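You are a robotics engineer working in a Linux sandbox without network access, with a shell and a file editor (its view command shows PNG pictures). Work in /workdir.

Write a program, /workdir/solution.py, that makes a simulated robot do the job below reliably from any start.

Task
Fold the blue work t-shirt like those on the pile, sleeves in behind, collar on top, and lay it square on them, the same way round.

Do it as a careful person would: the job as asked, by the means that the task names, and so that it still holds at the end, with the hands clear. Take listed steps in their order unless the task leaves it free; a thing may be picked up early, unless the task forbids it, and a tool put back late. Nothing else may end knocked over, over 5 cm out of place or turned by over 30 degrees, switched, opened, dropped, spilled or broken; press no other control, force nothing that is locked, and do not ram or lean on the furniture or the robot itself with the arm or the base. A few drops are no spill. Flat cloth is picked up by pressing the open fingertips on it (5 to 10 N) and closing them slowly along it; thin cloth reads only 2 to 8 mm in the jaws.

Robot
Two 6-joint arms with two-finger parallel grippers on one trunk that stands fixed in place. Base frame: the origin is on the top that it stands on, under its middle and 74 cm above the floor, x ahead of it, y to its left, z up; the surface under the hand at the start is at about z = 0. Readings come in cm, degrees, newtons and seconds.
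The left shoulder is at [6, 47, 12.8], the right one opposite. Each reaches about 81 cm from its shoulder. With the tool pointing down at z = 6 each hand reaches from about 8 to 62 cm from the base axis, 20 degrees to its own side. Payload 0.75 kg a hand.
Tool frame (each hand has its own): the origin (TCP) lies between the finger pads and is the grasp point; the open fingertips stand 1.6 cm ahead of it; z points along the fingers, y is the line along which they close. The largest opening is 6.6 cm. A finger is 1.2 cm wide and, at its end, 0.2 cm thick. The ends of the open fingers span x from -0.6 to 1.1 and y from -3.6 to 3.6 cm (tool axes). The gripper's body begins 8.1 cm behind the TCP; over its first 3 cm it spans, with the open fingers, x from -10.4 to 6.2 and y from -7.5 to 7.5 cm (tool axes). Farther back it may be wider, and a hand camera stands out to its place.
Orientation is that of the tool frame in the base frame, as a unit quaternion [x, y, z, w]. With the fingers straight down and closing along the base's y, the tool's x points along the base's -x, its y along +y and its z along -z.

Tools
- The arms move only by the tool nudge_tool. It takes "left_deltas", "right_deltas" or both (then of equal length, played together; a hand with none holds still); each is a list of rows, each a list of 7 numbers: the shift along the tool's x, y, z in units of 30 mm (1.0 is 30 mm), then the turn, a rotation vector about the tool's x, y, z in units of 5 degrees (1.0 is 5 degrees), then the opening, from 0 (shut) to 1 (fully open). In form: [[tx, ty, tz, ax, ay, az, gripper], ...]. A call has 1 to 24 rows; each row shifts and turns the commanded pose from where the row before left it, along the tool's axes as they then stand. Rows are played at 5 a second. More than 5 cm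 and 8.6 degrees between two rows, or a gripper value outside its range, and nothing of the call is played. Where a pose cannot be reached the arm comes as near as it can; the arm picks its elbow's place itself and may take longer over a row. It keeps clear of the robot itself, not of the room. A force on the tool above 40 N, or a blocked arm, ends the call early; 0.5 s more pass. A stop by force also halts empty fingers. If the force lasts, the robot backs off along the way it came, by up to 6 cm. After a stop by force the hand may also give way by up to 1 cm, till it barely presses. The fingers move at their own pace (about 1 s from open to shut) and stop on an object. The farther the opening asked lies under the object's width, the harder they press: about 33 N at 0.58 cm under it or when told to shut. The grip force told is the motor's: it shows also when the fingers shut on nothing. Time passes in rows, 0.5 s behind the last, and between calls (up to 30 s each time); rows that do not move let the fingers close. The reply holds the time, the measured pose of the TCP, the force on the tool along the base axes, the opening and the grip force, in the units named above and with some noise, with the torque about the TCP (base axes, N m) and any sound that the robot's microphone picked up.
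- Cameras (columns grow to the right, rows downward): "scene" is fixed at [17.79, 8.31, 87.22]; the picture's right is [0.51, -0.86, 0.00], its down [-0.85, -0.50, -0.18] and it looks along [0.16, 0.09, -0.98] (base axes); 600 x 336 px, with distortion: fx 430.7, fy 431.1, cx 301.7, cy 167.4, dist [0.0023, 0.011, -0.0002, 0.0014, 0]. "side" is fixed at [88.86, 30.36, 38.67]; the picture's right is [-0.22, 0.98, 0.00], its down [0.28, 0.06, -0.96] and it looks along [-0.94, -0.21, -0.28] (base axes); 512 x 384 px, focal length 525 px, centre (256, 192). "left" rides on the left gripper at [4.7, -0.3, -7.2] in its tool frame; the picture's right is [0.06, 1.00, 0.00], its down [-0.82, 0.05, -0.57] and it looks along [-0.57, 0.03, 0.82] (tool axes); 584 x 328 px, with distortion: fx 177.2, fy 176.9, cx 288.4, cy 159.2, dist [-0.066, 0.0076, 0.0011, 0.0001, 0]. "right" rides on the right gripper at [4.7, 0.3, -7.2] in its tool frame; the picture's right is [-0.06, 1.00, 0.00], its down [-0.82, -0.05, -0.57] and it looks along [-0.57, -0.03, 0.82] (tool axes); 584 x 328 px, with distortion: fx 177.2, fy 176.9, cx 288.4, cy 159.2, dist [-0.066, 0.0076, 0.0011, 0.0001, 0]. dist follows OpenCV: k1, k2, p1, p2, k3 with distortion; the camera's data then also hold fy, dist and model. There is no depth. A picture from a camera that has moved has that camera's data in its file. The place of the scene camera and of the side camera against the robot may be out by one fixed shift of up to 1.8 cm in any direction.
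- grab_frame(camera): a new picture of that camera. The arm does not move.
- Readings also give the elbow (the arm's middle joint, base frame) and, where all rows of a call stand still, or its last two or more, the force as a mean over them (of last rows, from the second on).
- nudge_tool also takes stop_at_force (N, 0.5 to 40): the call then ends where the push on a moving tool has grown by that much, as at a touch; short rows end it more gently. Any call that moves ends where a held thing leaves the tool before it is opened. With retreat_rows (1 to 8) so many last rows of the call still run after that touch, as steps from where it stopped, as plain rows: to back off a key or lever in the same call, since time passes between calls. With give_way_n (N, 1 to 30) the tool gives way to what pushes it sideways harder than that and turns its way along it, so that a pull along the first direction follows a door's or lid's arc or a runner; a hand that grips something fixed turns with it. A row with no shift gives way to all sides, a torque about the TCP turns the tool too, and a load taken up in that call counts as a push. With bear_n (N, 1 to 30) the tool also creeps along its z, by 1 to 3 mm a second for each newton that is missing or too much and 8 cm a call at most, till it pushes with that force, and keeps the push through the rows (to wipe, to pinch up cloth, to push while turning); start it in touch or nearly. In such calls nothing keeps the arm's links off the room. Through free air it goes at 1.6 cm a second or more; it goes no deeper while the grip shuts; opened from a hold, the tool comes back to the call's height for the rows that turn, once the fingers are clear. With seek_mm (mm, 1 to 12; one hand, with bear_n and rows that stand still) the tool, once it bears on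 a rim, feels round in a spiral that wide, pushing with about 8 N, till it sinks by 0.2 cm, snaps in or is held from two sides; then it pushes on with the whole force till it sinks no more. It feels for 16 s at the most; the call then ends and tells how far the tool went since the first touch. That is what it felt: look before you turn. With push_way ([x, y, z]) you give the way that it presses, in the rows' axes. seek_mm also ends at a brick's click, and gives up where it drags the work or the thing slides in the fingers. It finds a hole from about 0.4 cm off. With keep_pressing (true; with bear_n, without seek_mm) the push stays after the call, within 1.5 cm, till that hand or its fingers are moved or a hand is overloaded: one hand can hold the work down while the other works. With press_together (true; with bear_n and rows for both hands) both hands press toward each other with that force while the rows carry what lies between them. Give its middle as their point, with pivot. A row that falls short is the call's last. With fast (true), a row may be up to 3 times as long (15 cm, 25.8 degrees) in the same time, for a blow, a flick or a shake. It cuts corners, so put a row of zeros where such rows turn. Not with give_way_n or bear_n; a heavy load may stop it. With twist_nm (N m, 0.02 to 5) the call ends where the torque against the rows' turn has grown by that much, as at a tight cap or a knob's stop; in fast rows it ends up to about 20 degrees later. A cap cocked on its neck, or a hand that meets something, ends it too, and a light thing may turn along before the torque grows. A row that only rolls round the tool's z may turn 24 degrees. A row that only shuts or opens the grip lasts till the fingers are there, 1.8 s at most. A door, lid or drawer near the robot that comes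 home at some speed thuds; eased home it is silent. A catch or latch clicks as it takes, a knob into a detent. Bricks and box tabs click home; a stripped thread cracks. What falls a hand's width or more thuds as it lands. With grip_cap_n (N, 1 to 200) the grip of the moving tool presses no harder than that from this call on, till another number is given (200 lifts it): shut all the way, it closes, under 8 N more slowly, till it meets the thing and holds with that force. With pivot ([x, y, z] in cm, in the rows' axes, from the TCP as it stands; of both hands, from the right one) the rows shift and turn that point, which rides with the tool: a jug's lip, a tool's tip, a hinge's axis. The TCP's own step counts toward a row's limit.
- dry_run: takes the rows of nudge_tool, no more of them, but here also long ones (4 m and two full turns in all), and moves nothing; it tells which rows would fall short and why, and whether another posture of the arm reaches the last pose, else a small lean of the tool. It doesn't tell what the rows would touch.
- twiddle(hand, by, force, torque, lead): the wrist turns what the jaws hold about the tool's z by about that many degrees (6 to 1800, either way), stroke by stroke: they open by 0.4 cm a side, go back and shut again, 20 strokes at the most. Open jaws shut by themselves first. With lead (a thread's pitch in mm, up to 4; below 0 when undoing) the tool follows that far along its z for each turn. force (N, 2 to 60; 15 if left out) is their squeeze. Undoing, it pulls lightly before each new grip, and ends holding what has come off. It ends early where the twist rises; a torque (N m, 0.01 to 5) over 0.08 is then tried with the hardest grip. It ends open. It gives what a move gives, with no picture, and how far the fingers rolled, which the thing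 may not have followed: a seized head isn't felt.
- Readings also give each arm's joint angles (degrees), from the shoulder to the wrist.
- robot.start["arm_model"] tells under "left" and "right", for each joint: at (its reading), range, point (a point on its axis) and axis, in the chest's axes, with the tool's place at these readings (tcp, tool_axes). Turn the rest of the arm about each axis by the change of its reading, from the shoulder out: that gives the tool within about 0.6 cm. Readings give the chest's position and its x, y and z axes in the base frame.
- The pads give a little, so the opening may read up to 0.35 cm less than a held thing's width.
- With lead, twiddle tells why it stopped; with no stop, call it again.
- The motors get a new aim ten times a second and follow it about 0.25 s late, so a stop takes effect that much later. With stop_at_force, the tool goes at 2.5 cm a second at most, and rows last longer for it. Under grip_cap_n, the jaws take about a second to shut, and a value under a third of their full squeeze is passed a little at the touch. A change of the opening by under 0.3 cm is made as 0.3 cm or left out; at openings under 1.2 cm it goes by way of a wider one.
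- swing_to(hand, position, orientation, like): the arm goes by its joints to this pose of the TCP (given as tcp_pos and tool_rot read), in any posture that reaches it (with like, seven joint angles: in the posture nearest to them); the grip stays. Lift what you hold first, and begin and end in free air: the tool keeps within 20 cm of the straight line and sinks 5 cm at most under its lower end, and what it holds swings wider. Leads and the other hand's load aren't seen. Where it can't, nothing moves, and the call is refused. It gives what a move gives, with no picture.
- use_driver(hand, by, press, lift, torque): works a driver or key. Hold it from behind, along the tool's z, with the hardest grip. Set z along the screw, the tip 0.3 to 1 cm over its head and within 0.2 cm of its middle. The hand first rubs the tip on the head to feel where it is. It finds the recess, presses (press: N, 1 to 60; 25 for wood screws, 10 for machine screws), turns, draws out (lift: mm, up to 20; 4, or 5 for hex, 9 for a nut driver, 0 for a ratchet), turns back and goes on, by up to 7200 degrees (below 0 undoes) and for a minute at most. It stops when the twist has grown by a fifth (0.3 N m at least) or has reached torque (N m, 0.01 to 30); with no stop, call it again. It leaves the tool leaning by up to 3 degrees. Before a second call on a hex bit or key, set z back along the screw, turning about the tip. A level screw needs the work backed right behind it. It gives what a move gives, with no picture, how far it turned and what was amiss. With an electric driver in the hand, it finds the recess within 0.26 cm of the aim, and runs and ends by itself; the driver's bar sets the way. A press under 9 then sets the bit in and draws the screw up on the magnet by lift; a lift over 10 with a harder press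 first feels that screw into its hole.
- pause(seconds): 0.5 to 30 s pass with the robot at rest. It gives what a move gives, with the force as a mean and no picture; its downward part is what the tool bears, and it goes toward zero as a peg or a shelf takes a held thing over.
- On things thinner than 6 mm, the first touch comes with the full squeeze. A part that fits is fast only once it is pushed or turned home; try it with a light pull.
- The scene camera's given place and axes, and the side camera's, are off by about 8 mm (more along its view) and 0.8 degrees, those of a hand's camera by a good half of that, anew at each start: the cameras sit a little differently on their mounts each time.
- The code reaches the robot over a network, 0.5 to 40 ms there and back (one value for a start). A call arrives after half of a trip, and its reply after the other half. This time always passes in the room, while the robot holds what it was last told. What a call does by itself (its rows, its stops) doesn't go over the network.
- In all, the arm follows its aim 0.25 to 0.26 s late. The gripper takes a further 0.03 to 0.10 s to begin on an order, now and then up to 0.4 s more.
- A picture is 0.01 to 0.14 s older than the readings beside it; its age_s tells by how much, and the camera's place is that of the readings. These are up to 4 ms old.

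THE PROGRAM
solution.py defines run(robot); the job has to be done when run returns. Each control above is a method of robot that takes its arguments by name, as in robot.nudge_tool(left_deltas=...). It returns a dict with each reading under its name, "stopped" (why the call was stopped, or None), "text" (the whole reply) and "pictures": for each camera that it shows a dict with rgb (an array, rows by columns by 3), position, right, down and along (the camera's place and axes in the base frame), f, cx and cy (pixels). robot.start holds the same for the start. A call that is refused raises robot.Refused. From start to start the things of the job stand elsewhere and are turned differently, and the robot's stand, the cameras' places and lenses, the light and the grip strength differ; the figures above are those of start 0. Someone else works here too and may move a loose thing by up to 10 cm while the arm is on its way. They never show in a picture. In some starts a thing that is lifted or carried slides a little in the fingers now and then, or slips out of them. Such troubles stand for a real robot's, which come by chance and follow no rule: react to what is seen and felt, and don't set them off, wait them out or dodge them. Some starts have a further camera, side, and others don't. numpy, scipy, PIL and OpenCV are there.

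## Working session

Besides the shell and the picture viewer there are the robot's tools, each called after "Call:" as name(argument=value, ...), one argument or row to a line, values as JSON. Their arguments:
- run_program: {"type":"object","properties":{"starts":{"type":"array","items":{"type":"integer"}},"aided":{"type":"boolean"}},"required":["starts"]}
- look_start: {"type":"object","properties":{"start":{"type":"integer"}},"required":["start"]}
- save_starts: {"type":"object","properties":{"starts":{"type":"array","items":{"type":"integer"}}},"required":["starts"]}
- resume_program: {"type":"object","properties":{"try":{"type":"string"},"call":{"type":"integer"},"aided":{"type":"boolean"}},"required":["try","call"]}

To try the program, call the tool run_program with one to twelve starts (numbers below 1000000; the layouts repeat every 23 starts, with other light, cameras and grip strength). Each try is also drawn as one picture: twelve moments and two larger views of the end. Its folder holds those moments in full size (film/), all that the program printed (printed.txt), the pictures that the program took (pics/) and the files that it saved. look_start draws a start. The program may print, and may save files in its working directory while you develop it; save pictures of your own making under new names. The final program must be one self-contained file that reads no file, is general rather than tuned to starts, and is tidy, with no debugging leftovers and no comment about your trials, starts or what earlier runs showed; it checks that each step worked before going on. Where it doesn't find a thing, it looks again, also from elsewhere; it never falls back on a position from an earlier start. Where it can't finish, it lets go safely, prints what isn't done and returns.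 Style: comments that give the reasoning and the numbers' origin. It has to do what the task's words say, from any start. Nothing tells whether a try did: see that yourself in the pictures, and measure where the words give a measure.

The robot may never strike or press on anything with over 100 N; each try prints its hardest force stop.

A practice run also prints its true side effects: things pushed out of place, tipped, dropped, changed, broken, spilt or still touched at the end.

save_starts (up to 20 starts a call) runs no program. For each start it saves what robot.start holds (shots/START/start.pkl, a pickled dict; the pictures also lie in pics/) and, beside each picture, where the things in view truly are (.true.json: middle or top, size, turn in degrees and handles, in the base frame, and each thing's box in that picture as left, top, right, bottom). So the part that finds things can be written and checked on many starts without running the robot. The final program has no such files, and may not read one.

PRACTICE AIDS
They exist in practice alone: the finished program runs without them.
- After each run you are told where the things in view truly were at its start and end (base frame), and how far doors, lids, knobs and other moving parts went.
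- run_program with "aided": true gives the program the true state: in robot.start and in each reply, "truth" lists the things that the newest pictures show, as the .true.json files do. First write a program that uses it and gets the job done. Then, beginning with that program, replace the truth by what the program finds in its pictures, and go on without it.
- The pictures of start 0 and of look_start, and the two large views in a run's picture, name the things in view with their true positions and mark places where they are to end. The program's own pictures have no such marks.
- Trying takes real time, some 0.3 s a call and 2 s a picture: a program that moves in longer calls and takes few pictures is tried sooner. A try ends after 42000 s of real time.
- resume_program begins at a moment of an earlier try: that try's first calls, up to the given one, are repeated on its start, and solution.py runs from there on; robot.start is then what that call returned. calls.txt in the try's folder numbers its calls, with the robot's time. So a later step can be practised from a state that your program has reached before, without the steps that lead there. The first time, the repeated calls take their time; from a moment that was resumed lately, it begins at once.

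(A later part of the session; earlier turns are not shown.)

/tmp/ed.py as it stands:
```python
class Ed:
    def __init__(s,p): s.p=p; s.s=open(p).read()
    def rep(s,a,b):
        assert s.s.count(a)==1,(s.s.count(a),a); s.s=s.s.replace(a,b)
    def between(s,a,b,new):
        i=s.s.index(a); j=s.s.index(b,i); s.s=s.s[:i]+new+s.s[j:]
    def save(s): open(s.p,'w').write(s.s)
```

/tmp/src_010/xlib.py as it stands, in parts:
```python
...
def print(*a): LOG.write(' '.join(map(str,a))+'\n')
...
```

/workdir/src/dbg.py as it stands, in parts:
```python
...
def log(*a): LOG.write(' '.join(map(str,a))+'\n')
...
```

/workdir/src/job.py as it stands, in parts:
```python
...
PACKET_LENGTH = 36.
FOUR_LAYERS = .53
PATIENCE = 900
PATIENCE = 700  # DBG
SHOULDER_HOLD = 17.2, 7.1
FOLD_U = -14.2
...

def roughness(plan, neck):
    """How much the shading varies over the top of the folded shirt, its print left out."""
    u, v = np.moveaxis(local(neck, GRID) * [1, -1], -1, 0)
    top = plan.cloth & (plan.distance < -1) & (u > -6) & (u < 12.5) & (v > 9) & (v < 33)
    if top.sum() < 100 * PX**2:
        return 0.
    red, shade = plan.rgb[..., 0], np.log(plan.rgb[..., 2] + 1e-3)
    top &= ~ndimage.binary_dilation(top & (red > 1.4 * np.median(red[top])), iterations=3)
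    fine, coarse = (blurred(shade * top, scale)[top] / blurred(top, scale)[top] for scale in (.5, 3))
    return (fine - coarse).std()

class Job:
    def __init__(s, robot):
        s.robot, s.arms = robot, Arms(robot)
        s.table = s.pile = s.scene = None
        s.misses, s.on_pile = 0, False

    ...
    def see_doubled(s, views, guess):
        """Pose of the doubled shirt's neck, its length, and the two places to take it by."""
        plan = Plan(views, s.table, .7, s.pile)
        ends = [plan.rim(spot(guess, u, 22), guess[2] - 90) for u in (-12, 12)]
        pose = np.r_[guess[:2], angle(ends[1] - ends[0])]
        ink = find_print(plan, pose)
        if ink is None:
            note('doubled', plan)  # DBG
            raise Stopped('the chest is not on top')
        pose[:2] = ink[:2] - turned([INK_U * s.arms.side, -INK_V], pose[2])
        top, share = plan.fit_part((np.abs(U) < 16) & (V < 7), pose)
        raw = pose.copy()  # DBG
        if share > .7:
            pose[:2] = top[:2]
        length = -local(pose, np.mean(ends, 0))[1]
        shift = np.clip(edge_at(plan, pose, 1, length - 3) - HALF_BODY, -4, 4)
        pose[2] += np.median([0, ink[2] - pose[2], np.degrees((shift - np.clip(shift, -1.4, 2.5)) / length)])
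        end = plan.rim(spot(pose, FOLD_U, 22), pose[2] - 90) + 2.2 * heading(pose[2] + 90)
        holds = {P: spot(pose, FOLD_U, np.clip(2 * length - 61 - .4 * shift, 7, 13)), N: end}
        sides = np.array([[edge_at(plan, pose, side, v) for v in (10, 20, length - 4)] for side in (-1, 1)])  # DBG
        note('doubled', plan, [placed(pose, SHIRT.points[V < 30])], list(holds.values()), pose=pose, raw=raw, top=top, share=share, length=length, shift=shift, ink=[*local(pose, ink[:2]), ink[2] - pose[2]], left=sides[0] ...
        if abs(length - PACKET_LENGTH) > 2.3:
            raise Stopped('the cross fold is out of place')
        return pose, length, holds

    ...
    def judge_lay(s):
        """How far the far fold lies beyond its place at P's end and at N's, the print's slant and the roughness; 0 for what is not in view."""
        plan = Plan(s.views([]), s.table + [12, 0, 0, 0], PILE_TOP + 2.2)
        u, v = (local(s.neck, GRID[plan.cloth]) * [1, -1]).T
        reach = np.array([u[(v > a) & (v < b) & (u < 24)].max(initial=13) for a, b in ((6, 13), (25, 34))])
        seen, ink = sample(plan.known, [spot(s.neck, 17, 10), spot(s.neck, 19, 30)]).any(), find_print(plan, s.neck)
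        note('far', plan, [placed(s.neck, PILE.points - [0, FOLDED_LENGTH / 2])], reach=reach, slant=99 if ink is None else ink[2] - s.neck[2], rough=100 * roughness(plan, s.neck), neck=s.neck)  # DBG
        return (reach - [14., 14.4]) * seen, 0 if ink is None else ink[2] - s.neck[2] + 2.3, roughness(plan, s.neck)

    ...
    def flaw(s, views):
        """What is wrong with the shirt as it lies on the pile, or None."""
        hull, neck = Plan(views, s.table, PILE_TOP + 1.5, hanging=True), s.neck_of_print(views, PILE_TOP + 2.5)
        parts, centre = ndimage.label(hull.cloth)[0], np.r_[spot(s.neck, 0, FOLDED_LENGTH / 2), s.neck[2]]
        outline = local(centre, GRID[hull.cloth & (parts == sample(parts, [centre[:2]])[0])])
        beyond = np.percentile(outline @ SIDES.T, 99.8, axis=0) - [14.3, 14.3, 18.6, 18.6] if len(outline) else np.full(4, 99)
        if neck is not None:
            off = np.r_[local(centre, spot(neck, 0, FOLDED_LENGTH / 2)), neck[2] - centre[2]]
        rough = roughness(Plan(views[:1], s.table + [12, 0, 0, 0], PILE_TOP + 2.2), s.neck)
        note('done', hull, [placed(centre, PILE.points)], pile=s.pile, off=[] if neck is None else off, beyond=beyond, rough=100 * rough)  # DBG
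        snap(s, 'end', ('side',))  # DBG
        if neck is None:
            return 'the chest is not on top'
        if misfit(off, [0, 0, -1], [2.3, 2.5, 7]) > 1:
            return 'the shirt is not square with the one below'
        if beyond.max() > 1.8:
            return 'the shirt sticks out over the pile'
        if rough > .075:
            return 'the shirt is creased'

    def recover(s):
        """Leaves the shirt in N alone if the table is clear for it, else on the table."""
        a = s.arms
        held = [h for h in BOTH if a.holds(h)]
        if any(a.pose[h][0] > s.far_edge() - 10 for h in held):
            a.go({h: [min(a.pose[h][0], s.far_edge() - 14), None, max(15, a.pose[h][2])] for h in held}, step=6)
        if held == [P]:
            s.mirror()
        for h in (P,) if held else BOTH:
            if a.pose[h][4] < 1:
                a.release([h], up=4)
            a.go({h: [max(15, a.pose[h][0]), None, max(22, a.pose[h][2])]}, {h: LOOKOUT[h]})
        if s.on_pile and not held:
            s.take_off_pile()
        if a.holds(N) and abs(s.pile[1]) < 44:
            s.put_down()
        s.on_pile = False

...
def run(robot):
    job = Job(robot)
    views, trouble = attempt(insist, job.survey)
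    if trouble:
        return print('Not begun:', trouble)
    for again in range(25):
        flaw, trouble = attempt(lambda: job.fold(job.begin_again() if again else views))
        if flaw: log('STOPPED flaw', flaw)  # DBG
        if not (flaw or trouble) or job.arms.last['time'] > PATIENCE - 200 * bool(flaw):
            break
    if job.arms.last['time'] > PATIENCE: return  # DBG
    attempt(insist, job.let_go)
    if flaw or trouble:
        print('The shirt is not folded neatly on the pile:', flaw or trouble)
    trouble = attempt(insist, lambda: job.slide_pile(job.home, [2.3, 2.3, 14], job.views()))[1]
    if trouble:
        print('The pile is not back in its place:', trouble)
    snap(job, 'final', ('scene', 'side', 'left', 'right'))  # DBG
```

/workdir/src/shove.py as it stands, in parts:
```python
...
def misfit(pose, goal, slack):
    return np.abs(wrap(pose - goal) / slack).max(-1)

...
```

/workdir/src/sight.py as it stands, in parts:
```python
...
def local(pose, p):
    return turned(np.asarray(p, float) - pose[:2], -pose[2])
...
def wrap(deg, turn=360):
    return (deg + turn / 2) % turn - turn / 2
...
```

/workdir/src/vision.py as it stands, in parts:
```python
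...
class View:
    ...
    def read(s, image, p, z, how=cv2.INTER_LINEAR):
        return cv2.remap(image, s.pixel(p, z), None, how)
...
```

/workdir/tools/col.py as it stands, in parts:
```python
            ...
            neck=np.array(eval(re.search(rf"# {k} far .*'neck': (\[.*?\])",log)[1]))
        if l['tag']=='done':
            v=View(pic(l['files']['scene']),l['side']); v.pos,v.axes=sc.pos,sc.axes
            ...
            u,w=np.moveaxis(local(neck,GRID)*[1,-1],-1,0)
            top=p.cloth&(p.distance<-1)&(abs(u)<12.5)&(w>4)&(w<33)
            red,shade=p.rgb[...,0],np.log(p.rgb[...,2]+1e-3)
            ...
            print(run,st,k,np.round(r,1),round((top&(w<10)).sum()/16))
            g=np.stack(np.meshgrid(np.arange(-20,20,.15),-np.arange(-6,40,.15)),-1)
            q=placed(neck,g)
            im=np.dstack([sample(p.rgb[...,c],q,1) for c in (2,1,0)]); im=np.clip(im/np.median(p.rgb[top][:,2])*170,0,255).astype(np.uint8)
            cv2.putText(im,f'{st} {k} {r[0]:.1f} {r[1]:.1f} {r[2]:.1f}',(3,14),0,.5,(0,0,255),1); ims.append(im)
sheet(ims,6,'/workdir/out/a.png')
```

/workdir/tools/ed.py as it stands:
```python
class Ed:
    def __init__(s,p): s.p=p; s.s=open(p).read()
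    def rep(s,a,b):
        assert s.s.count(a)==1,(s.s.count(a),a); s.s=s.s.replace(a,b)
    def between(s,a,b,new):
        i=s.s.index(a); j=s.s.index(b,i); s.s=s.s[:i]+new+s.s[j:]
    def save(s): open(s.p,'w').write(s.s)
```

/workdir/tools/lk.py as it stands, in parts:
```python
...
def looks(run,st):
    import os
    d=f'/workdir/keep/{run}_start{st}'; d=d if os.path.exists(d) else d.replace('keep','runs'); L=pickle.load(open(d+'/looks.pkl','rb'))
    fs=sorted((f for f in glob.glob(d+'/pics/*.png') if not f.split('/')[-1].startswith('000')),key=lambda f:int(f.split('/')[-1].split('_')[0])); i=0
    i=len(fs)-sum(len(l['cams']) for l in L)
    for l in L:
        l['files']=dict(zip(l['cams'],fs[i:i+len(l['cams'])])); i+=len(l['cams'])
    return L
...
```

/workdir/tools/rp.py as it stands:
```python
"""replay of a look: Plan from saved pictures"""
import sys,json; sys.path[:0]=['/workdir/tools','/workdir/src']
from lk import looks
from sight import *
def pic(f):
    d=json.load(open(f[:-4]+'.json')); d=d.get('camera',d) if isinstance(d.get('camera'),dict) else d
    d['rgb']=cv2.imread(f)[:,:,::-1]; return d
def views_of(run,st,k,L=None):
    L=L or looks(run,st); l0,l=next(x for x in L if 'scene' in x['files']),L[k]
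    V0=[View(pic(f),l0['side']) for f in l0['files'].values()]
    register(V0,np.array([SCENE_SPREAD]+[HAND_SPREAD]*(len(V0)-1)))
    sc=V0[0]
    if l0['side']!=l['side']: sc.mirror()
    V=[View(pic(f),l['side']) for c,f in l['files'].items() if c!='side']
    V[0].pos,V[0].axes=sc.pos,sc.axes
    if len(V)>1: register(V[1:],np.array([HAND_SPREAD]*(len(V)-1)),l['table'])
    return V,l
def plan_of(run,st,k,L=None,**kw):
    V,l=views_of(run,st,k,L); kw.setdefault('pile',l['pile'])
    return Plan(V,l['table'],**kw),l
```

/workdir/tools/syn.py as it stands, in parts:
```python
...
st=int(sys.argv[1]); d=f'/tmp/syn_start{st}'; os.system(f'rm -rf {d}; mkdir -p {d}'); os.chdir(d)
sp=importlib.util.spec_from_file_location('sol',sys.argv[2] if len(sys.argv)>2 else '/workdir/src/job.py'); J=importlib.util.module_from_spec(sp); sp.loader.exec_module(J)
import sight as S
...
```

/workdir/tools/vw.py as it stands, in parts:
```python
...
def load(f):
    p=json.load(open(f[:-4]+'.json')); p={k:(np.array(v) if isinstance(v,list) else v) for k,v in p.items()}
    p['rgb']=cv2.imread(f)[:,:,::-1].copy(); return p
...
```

View /workdir/out/a.png

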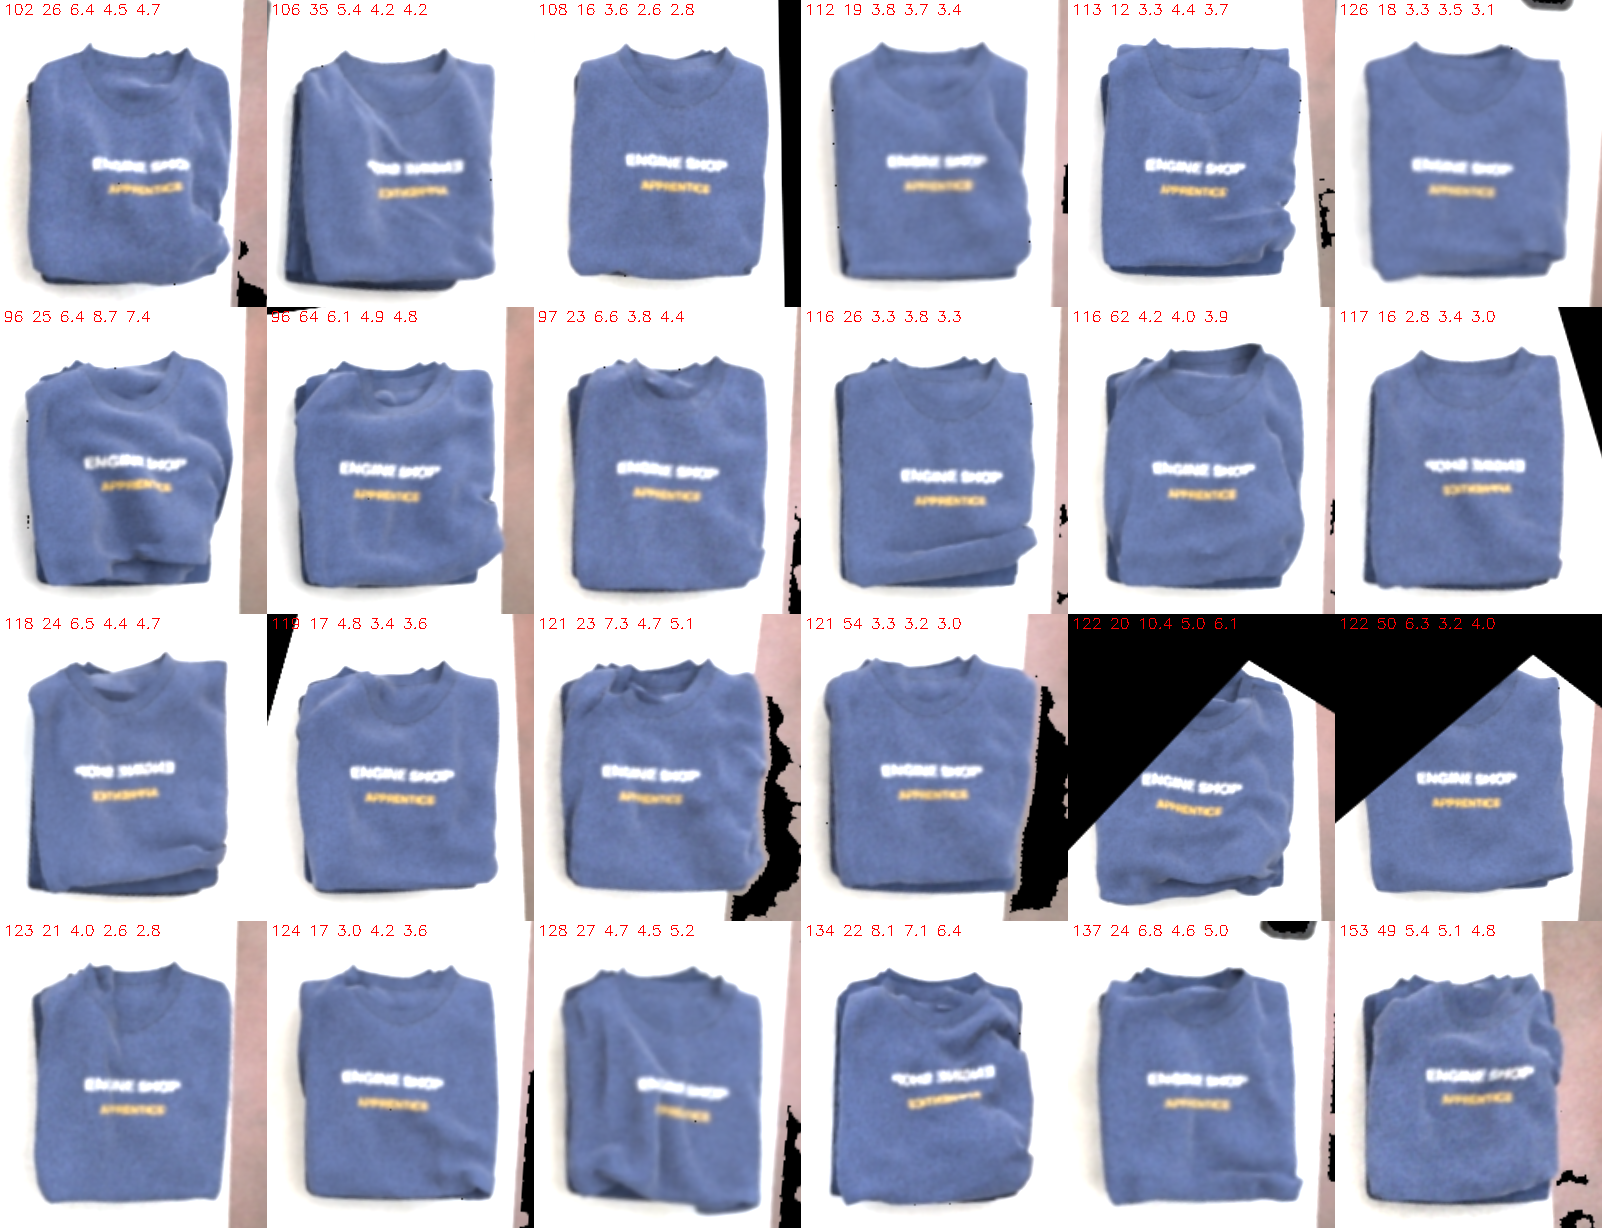

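```bash
cd /workdir && sed -e "s/if l\['tag'\]=='done':/if l['tag']=='far':/" -e "s/(abs(u)<12.5)/(u<12.5)\&(u>-6)/" -e "s/np.arange(-20,20,.15),-np.arange(-6,40,.15)/np.arange(-18,20,.2),-np.arange(-6,40,.2)/" -e "s/sheet(ims,6/sheet(ims,9/" -e "s/0,.5,(0,0,255)/0,.42,(0,0,255)/" tools/col.py > tools/col2.py && python tools/col2.py 2>&1 | wc -l
```

```text
55
```

View /workdir/out/a.png

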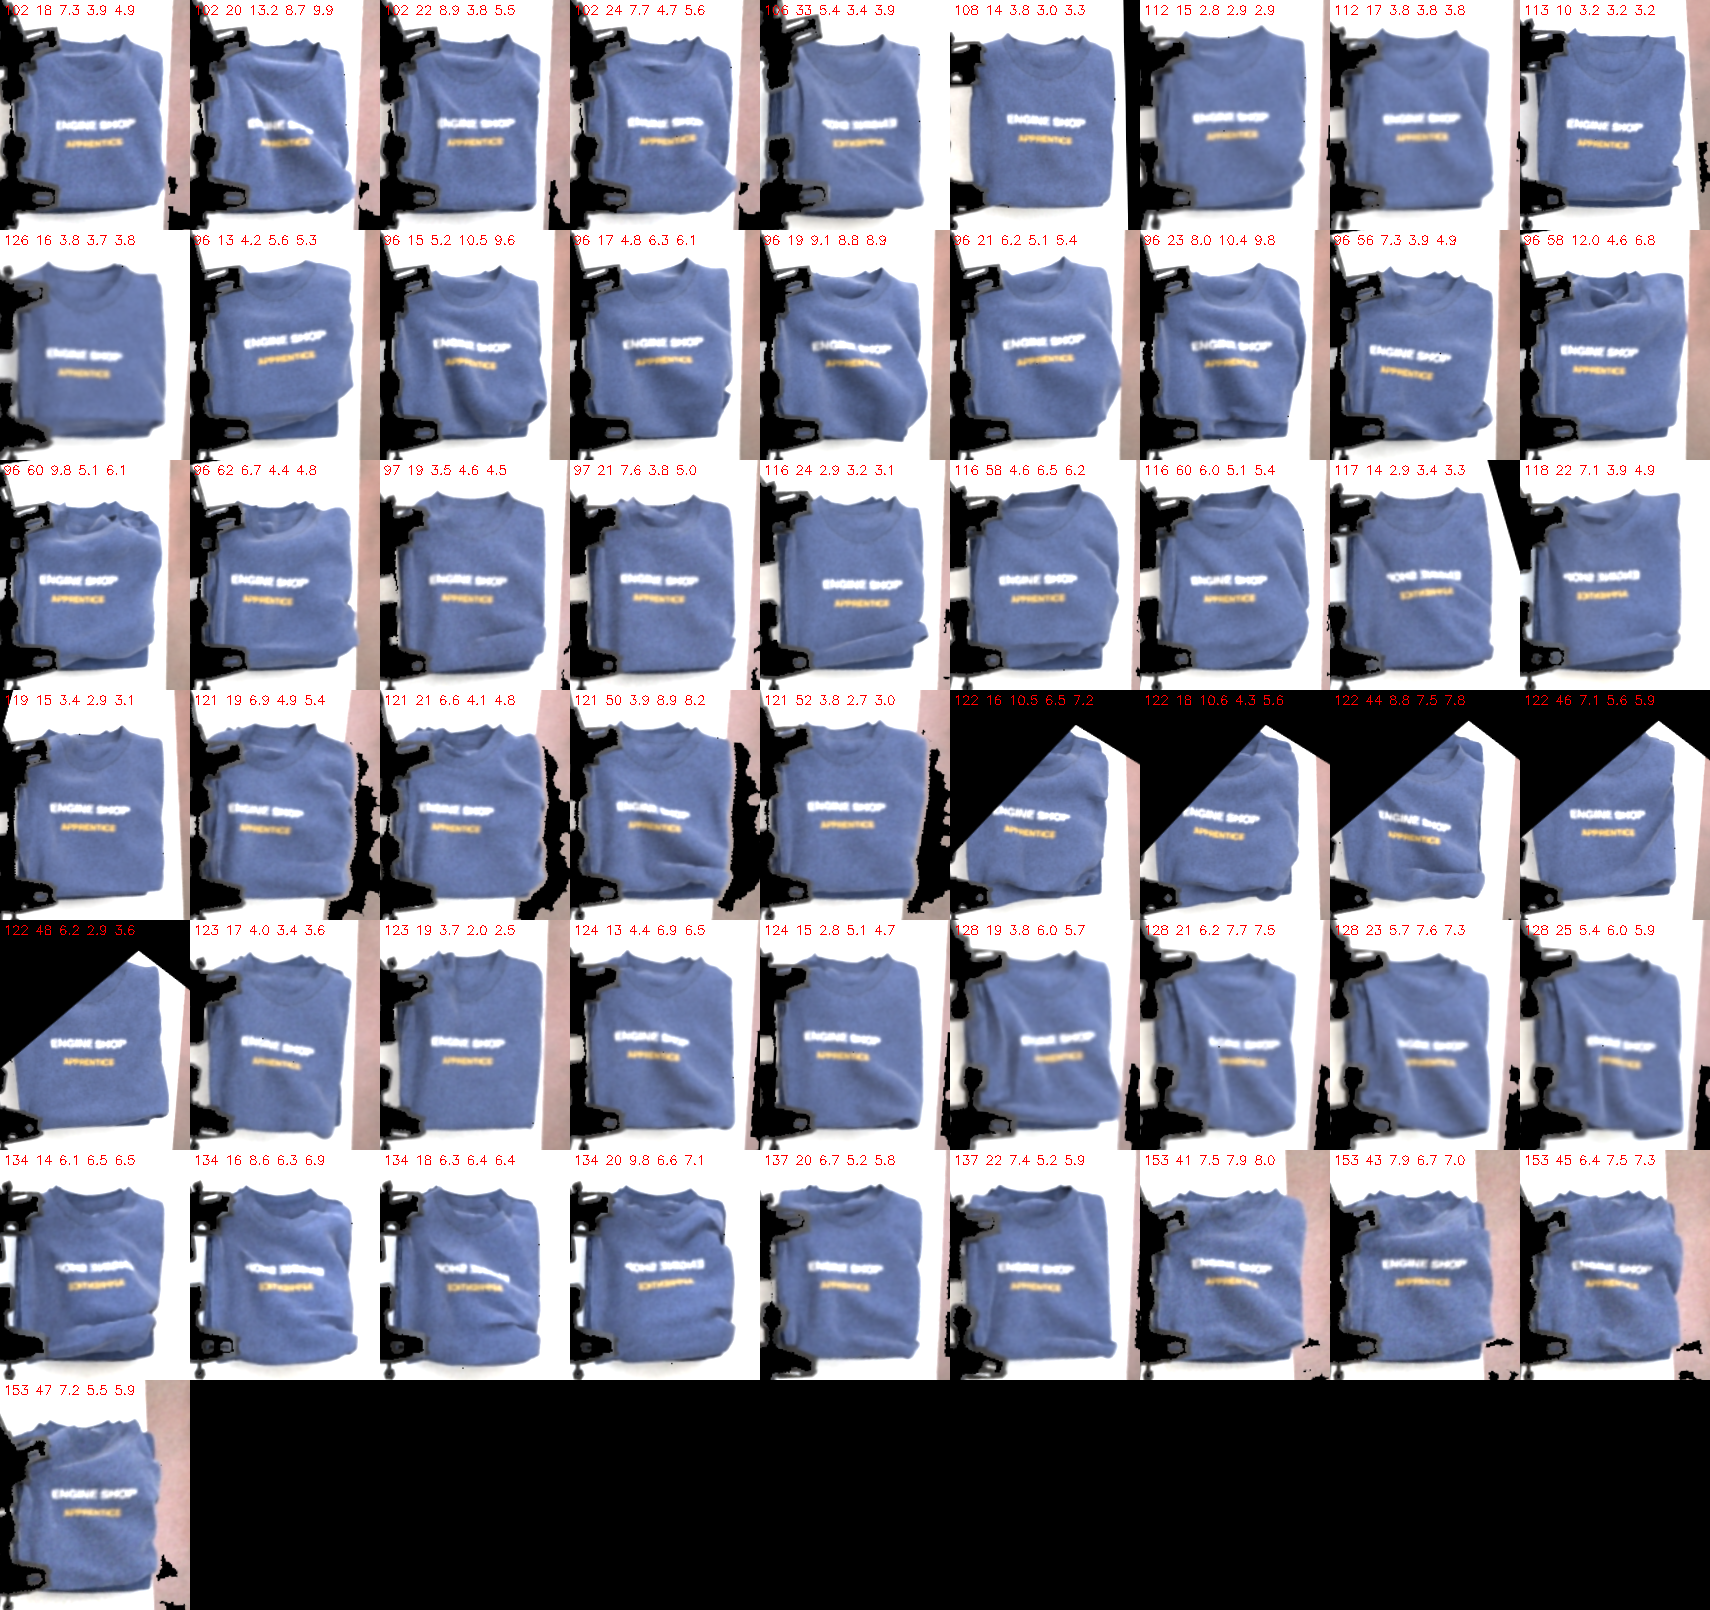

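```bash
cd /workdir && cat > tools/hd.py <<'EOF'
import sys,pickle,numpy as np,re,glob
sys.path.insert(0,'/workdir/src')
from sight import local,wrap
for d in sorted(sum((glob.glob(f'/workdir/keep/{r}_start*') for r in sys.argv[1:]),[])):
    L=pickle.load(open(d+'/looks.pkl','rb')); log=open(d+'/log.txt').read()
    for m in re.finditer(r"# (\d+) ready \{'pose': (\[.*?\])",log):
        k=int(m[1]); pose=np.array(eval(m[2])); pre=log[:m.start()]; post=log[m.end():]
        db=re.findall(r"# (\d+) doubled .*'length': ([\d.]+), 'shift': ([-\d.]+)",pre)[-2]
        holds=re.findall(r'# hold ([\d.]+) ([\d.]+) \[[-\d.]+, ([-\d.]+)\]',post[:post.index('# lay') if '# lay' in post else 3000])
        l=L[int(db[0])]; te=l['truth'].get('tee')
        if not te: continue
        oc=np.array([local(pose,np.array(q[:2])*[1,l['side']]) for q in te['own_corners']])*[1,-1]
        oc=oc[np.argsort(np.abs(oc[:,0]))[:2]]; oc=oc[np.argsort(oc[:,0])]
        hem=np.interp(-14.2,oc[:,0],oc[:,1])
        print(d[14:].replace('start',''),'L',db[1],'sh',db[2],'hem',np.round(oc,1).tolist(),'at P',round(hem,1),'holds',holds)
EOF
python tools/hd.py 023 024 025 028 029 | cut -c1-210
```

```text
Traceback (most recent call last):
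  File "/workdir/tools/hd.py", line 8, in <module>
    db=re.findall(r"# (\d+) doubled .*'length': ([\d.]+), 'shift': ([-\d.]+)",pre)[-2]
       ~~~~~~~~~~~~~~~~~~~~~~~~~~~~~~~~~~~~~~~~~~~~~~~~~~~~~~~~~~~~~~~~~~~~~~~~~~~^^^^
IndexError: list index out of range
```

```bash
cd /workdir && python tools/hd.py 028 029 | cut -c1-210; grep -h doubled keep/025_start*/log.txt | head -2 | cut -c1-300
```

```text
028_102 L 35.42 sh 0.5 hem [[-18.1, 5.4], [-15.2, 12.0]] at P 12.0 holds [('0.61', '0.8', '-9.6')]
028_106 L 34.96 sh 2.6 hem [[-17.6, 8.6], [-15.3, 13.5]] at P 13.5 holds [('0.7', '0.51', '-7.9'), ('0.7', '0.67', '-7.9')]
028_108 L 36.74 sh 0.1 hem [[-19.8, 14.3], [22.7, 7.0]] at P 13.3 holds [('0.76', '0.49', '-12.4'), ('0.76', '0.68', '-12.4')]
028_112 L 34.79 sh -0.5 hem [[-23.7, 8.3], [20.8, 3.9]] at P 7.4 holds [('0.75', '0.83', '-8.8')]
028_113 L 33.85 sh -1.2 hem [[-22.7, 1.0], [24.6, 1.5]] at P 1.1 holds [('0.66', '0.66', '-7.2')]
028_126 L 34.55 sh -3.0 hem [[-22.3, 10.2], [17.4, 4.8]] at P 9.1 holds [('0.65', '0.49', '-9.3'), ('0.65', '0.65', '-9.3')]
028_96 L 35.07 sh -4.0 hem [[-21.3, 8.1], [21.7, 4.8]] at P 7.6 holds [('0.58', '0.88', '-10.7')]
028_96 L 36.32 sh -4.0 hem [[17.2, 7.9], [23.9, 14.2]] at P 7.9 holds [('0.67', '0.45', '-13.0'), ('0.67', '0.51', '-13.0'), ('0.67', '0.66', '-13.0')]
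028_97 L 37.05 sh -1.2 hem [[-22.4, 7.3], [23.7, 7.1]] at P 7.2 holds [('0.65', '0.58', '-13.0')]
029_116 L 35.65 sh 1.1 hem [[-22.7, 4.8], [23.8, 8.1]] at P 5.4 holds [('0.66', '0.53', '-9.9')]
029_116 L 35.59 sh -1.6 hem [[-17.4, 13.5], [19.8, 12.0]] at P 13.4 holds [('0.77', '0.63', '-10.8')]
029_117 L 35.87 sh 2.6 hem [[-17.2, 10.7], [-13.0, 13.7]] at P 12.9 holds [('0.74', '0.82', '-9.7')]
029_118 L 35.99 sh -2.1 hem [[-20.6, 10.0], [18.2, 10.1]] at P 10.0 holds [('0.67', '0.71', '-11.8')]
029_119 L 36.09 sh -1.4 hem [[-23.9, 14.6], [19.6, 5.5]] at P 12.6 holds [('0.63', '0.69', '-11.7')]
029_121 L 35.5 sh -3.5 hem [[-21.0, 6.3], [19.0, 9.5]] at P 6.8 holds [('0.28', '0.53', '-11.4'), ('0.65', '0.53', '-12.5')]
029_121 L 35.4 sh 0.4 hem [[-18.2, 13.4], [19.6, 5.2]] at P 12.6 holds [('0.59', '0.62', '-9.6')]
029_122 L 36.51 sh -3.5 hem [[-23.1, 15.9], [19.7, 6.4]] at P 13.9 holds [('0.66', '0.38', '-13.0'), ('0.66', '0.38', '-13.0'), ('0.66', '0.38', '-13.0'), ('0.66', '0.42', '-13.0')]
029_122 L 35.84 sh -2.5 hem [[18.5, 11.4], [21.8, 5.6]] at P 11.4 holds [('0.59', '0.56', '-11.7')]
029_123 L 36.48 sh 0.2 hem [[-21.1, 12.3], [20.7, 6.1]] at P 11.3 holds [('0.65', '0.39', '-11.9'), ('0.65', '0.65', '-11.9')]
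029_124 L 35.98 sh -0.7 hem [[-19.6, 10.8], [21.7, 6.0]] at P 10.2 holds [('0.58', '0.64', '-11.2')]
029_128 L 34.7 sh 3.1 hem [[-24.2, 15.1], [-19.8, 5.6]] at P 5.6 holds [('0.59', '0.7', '-7.2')]
029_134 L 36.7 sh 1.8 hem [[-20.5, 11.5], [-13.8, 13.3]] at P 13.2 holds [('0.67', '0.78', '-11.7')]
029_137 L 37.62 sh -0.2 hem [[-22.7, 12.9], [23.1, 8.2]] at P 12.0 holds [('0.64', '0.42', '-13.0'), ('0.64', '0.64', '-13.0')]
029_153 L 36.71 sh -2.4 hem [[-22.4, 12.4], [20.2, 7.1]] at P 11.4 holds [('0.44', '0.58', '-13.0'), ('0.5', '0.58', '-14.1'), ('0.6', '0.58', '-15.2')]
  # 8 doubled {'pose': [41.15, -6.64, -25.7], 'raw': [40.77, -6.5, -20.92], 'top': [41.15, -6.64, -22.72], 'share': 0.94, 'length': 34.83, 'ink': [0.64, -18.42, 2.72], 'left': [-24.5, -28.2, -22.6], 'right': [36.3, 24.4, 22.7]} area 1577 dots [[24.6, -8.3], [13.7, -30.8]]
  # 10 doubled {'pose': [41.08, -6.62, -25.7], 'raw': [40.85, -6.53, -21.17], 'top': [41.08, -6.62, -22.65], 'share': 0.97, 'length': 34.84, 'ink': [0.7, -18.4, 2.66], 'left': [-24.5, -27.8, -22.4], 'right': [35.8, 24.5, 22.8]} area 1571 dots [[24.5, -8.3], [13.7, -30.7]]
```

```bash
cd /workdir && python - <<'EOF'
import pickle,glob
for d in sorted(glob.glob('keep/02[89]_start*')):
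    L=pickle.load(open(d+'/looks.pkl','rb'))
    for l in L:
        if l['tag']=='done':
            t=l['truth']['tee']
            print(d[5:],{k:v for k,v in t.items() if k not in('name','corners','own_corners','neck','box','centre')})
print(l['truth'])
EOF
```

```text
028_start102 {'top_z': 11.4, 'lies_open': 0.3}
028_start106 {'top_z': 9.9, 'lies_open': 0.28}
028_start108 {'top_z': 9.8, 'lies_open': 0.29}
028_start112 {'top_z': 10.0, 'lies_open': 0.29}
028_start113 {'top_z': 11.5, 'lies_open': 0.28}
028_start126 {'top_z': 10.1, 'lies_open': 0.29}
028_start96 {'top_z': 10.5, 'lies_open': 0.28}
028_start96 {'top_z': 10.9, 'lies_open': 0.28}
028_start97 {'top_z': 10.2, 'lies_open': 0.29}
029_start116 {'top_z': 10.9, 'lies_open': 0.27}
029_start116 {'top_z': 10.7, 'lies_open': 0.29}
029_start117 {'top_z': 10.0, 'lies_open': 0.29}
029_start118 {'top_z': 10.4, 'lies_open': 0.28}
029_start119 {'top_z': 10.1, 'lies_open': 0.29}
029_start121 {'top_z': 10.6, 'lies_open': 0.29}
029_start121 {'top_z': 9.9, 'lies_open': 0.29}
029_start122 {'top_z': 11.6, 'lies_open': 0.28}
029_start122 {'top_z': 9.6, 'lies_open': 0.3}
029_start123 {'top_z': 10.1, 'lies_open': 0.29}
029_start124 {'top_z': 10.7, 'lies_open': 0.29}
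029_start128 {'top_z': 10.4, 'lies_open': 0.29}
029_start134 {'top_z': 10.7, 'lies_open': 0.27}
029_start137 {'top_z': 10.4, 'lies_open': 0.29}
029_start153 {'top_z': 10.9, 'lies_open': 0.27}
{'tee': {'name': 'blue work t-shirt', 'centre': [34.4, 16.0, 7.4], 'corners': [[13.7, 24.3, 5.9], [21.9, 3.3, 6.0], [51.8, 5.1, 9.2], [44.2, 32.3, 7.2]], 'top_z': 10.9, 'own_corners': [[25.2, 12.0, 6.0], [29.8, 18.7, 7.2], [28.8, 12.4, 6.0], [29.9, 14.3, 6.6]], 'lies_open': 0.27, 'neck': [16.7, 16.5, 6.2]}}
```

```bash
cd /workdir && python - <<'EOF'
import pickle,glob,sys,numpy as np
sys.path.insert(0,'src')
from sight import local,wrap
for d in sorted(glob.glob('keep/02[89]_start*')):
    L=pickle.load(open(d+'/looks.pkl','rb')); out=[]; S={}; first=None
    for l in L:
        S.update({int(float(k[4:])):v for k,v in l['truth'].items() if k!='tee'})
        if first is None and len(S)==3: first=dict(S)
        if l['tag'] in('done','final') and len(S)==3:
            p=np.r_[S[2]['centre'][:2],S[2]['yaw']]
            rel=[np.r_[local(p,S[k]['centre'][:2]),wrap(S[k]['yaw']-p[2])].round(1).tolist() for k in(0,1)]
            o=f"{l['tag']} {rel}"
            if l['tag']=='final':
                t=l['truth'].get('tee')
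                o+=' home '+str([np.r_[np.linalg.norm(np.subtract(S[k]['centre'],first[k]['centre'])),wrap(S[k]['yaw']-first[k]['yaw'])].round(1).tolist() for k in (0,2)])
                if t: o+=' neck '+str((local(p,t['neck'][:2])*[l['side'],1]).round(1))
            out.append(o.replace(' ',''))
    if out: print(d[5:].replace('start',''),*out)
EOF
```

```text
028_102 done[[0.0,0.6,2.0],[-0.5,0.9,4.0]] final[[0.3,0.7,-1.0],[-0.4,1.2,1.0]]home[[1.8,1.0],[1.7,0.0]]neck[0.916.1]
028_106 done[[0.5,0.5,4.0],[-0.0,0.9,7.0]] final[[0.5,0.5,4.0],[-0.0,0.9,7.0]]home[[22.3,-83.0],[23.1,-88.0]]neck[9.6-6.6]
028_108 done[[0.8,1.3,2.0],[-0.0,1.6,3.0]] final[[0.2,1.2,2.0],[-0.5,1.5,3.0]]home[[0.9,2.0],[0.5,-1.0]]neck[1.715.7]
028_112 done[[0.0,1.2,2.0],[-0.8,1.4,3.0]] final[[2.2,-7.4,-96.0],[2.5,-6.7,-95.0]]home[[26.0,-90.0],[31.4,7.0]]neck[0.217.]
028_113 done[[0.9,1.3,2.0],[-0.0,1.5,4.0]] final[[0.2,0.9,-2.0],[-0.6,1.1,0.0]]home[[1.1,-6.0],[0.9,-6.0]]neck[0.416.1]
028_126 done[[0.5,0.6,0.0],[-0.2,1.1,3.0]] final[[-4.6,0.9,-25.0],[-5.1,1.7,-22.0]]home[[14.8,-59.0],[13.9,-35.0]]neck[-27.16.8]
028_130 final[[0.2,0.1,0.0],[-0.8,0.5,3.0]]home[[0.0,0.0],[0.0,0.0]]neck[-77.8-20.]
028_96 done[[0.3,0.9,2.0],[-0.5,1.3,3.0]] done[[0.1,0.9,2.0],[-0.6,1.3,4.0]]
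028_97 done[[0.1,0.5,4.0],[-0.8,1.0,6.0]] final[[0.5,0.3,3.0],[0.0,0.7,5.0]]home[[21.4,-69.0],[21.2,-74.0]]neck[-26.5-3.5]
028_98 final[[0.8,0.6,-2.0],[-0.0,1.2,1.0]]home[[0.0,0.0],[0.0,0.0]]neck[-36.4-1.8]
029_116 done[[0.2,1.2,2.0],[-0.6,1.6,4.0]] done[[0.4,2.2,1.0],[-0.2,2.4,2.0]]
029_117 done[[0.3,0.9,2.0],[-0.6,1.3,5.0]] final[[0.3,0.9,2.0],[-0.6,1.3,5.0]]home[[23.5,-88.0],[24.7,-94.0]]neck[8.4-5.5]
029_118 done[[0.2,0.8,4.0],[-0.8,1.3,6.0]] final[[14.4,18.0,-38.0],[14.2,18.8,-36.0]]home[[12.8,-57.0],[33.3,-22.0]]neck[-1.816.3]
029_119 done[[1.1,0.6,4.0],[0.1,1.0,5.0]] final[[-0.1,0.2,-1.0],[-0.5,0.8,0.0]]home[[0.9,6.0],[1.4,5.0]]neck[0.15.8]
029_121 done[[-0.8,2.0,2.0],[-1.1,1.7,3.0]] done[[-0.9,2.9,1.0],[-1.4,2.7,2.0]] final[[0.1,1.3,-1.0],[-0.1,1.3,0.0]]home[[0.4,-1.0],[1.2,-2.0]]neck[-1.16.6]
029_122 done[[-0.2,1.4,3.0],[-1.0,1.7,5.0]] done[[-0.3,1.0,5.0],[-0.7,1.4,6.0]] final[[-1.0,1.4,0.0],[-1.1,1.6,2.0]]home[[2.9,-4.0],[1.8,-6.0]]neck[-1.215.8]
029_123 done[[0.2,1.1,2.0],[-0.6,1.4,3.0]] final[[-3.6,1.7,-12.0],[-4.3,2.2,-11.0]]home[[24.1,-85.0],[24.4,-74.0]]neck[-28.8-1.5]
029_124 done[[0.3,0.9,0.0],[-0.4,1.3,3.0]] final[[0.3,0.9,0.0],[-0.4,1.3,3.0]]home[[27.1,-89.0],[28.4,-91.0]]neck[-22.3.4]
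029_128 done[[0.4,1.5,2.0],[-0.6,1.9,3.0]]
029_134 done[[0.5,1.4,3.0],[-0.5,1.8,6.0]] final[[0.5,1.4,3.0],[-0.5,1.8,6.0]]home[[22.3,-98.0],[24.2,-103.0]]neck[4.8-9.3]
029_137 done[[0.1,0.5,2.0],[-0.6,0.9,4.0]] final[[-5.3,-0.3,-13.0],[0.0,0.4,0.0]]home[[28.1,-78.0],[25.6,-68.0]]neck[-23.41.]
029_153 done[[-0.2,1.4,0.0],[-0.9,1.9,2.0]] final[[-0.2,1.4,0.0],[-0.9,1.9,2.0]]home[[21.3,-93.0],[22.8,-96.0]]neck[-21.9-9.]
```

```bash
cd /workdir && python - <<'EOF'
import sys; sys.path.insert(0,'tools')
from ed import Ed
e=Ed('src/job.py')
e.rep("PATIENCE = 900\nPATIENCE = 700  # DBG\n","PATIENCE = 1800\nLAST_REFOLD = 1100\n")
e.rep("def roughness(plan, neck):","def roughness(plan, neck, u_from, v_from):")
e.rep("(u > -6) & (u < 12.5) & (v > 9) & (v < 33)","(u > u_from) & (u < 12.5) & (v > v_from) & (v < 33)")
e.rep("top & (red > 1.4 * np.median(red[top])), iterations=3)","top & (v > 12) & (red > 1.4 * np.median(red[top])), iterations=3)")
e.rep("rough=100 * roughness(plan, s.neck), neck","rough=100 * roughness(plan, s.neck, -6, 9), neck")
e.rep("+ 2.3, roughness(plan, s.neck)","+ 2.3, roughness(plan, s.neck, -6, 9)")
e.rep("PILE_TOP + 2.2), s.neck)\n","PILE_TOP + 2.2), s.neck, -12.5, 4)\n")
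e.rep("np.clip(2 * length - 61 - .4 * shift, 7, 13)","np.clip(2 * length - 62 - .4 * shift, 7, 12)")
e.rep("if abs(length - PACKET_LENGTH) > 2.3:","if abs(length - PACKET_LENGTH) > 1.7:")
e.rep("s.misses, s.on_pile = 0, False","s.misses, s.on_pile, s.folded = 0, False, 0")
e.between("        if neck is None:\n            return 'the chest","    def recover","""        leeway = 1 + .17 * min(s.folded, 3)
        s.folded += 1
        if neck is None:
            return 'the chest is not on top'
        if misfit(off, [0, 0, -1], [1.7, 2, 5]) > leeway:
            return 'the shirt is not square with the one below'
        if beyond.max() > 1.4 * leeway:
            return 'the shirt sticks out over the pile'
        if rough > .044 * leeway:
            return 'the shirt is creased'

""")
e.rep("> PATIENCE - 200 * bool(flaw):","> (LAST_REFOLD if flaw else PATIENCE):")
e.rep("    if job.arms.last['time'] > PATIENCE: return  # DBG\n","")
e.save()
EOF
cat tools/mock.py | head -60; python -c "import black" 2>&1; python -c "import pyflakes" 2>&1; python --version
```

```text
"""kinematic stand-in, to catch coding errors only"""
import sys,os,pickle,json,numpy as np,importlib.util
from scipy.spatial.transform import Rotation as Rot
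class Mock:
    class Refused(Exception): pass
    def __init__(s,st,truths=None):
        s.start=pickle.load(open(f'/workdir/shots/{st}/start.pkl','rb')); s.s={k:v for k,v in s.start.items() if k!='pictures'}
        s.truth=json.load(open(f'/workdir/shots/{st}/pics/000_scene.true.json'))['things']; s.start['truth']=s.truth; s.truths=truths or {}; s.k=0
    def nudge_tool(s,left_deltas=None,right_deltas=None,fast=False,**kw):
        s.s=dict(s.s)
        for h,rows in(('left',left_deltas),('right',right_deltas)):
            if not rows: continue
            assert len(rows)<=24
            p=np.array(s.s[h+'_tcp_pos']); R=Rot.from_quat(s.s[h+'_tool_rot'])
            for r in rows:
                r=np.array(r); m=3 if fast else 1
                assert np.linalg.norm(r[:3])*3<=5*m and np.linalg.norm(r[3:6])*5<=8.6*m and 0<=r[6]<=1,r
                p=p+R.apply(r[:3]*3); R=R*Rot.from_rotvec(np.radians(r[3:6]*5))
            s.s[h+'_tcp_pos']=p.tolist(); s.s[h+'_tool_rot']=R.as_quat().tolist(); s.s[h+'_opening']=max(.25,round(r[6]*6.6,2)); n=len(rows)
        s.s['time']=round(s.s['time']+.2*n+.5,1); s.s['stopped']=None; s.s['text']='time'
        return s.s
    def grab_frame(s,camera):
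        if camera=='scene':
            s.k+=1
            if s.k in s.truths: [t for t in s.truth if t['name'].startswith('blue')][0].update(s.truths[s.k])
        return {'pictures':{camera:s.start['pictures'][camera]},'truth':s.truth}
def go(st,truths=None):
    d=f'/tmp/mock_start{st}'; os.system(f'rm -rf {d}; mkdir -p {d}'); os.chdir(d)
    sp=importlib.util.spec_from_file_location('sol','/workdir/solution.py'); m=importlib.util.module_from_spec(sp); sp.loader.exec_module(m)
    m.run(Mock(st%23,truths))
Traceback (most recent call last):
  File "<string>", line 1, in <module>
    import black
ModuleNotFoundError: No module named 'black'
Traceback (most recent call last):
  File "<string>", line 1, in <module>
    import pyflakes
ModuleNotFoundError: No module named 'pyflakes'
Python 3.13.15
```

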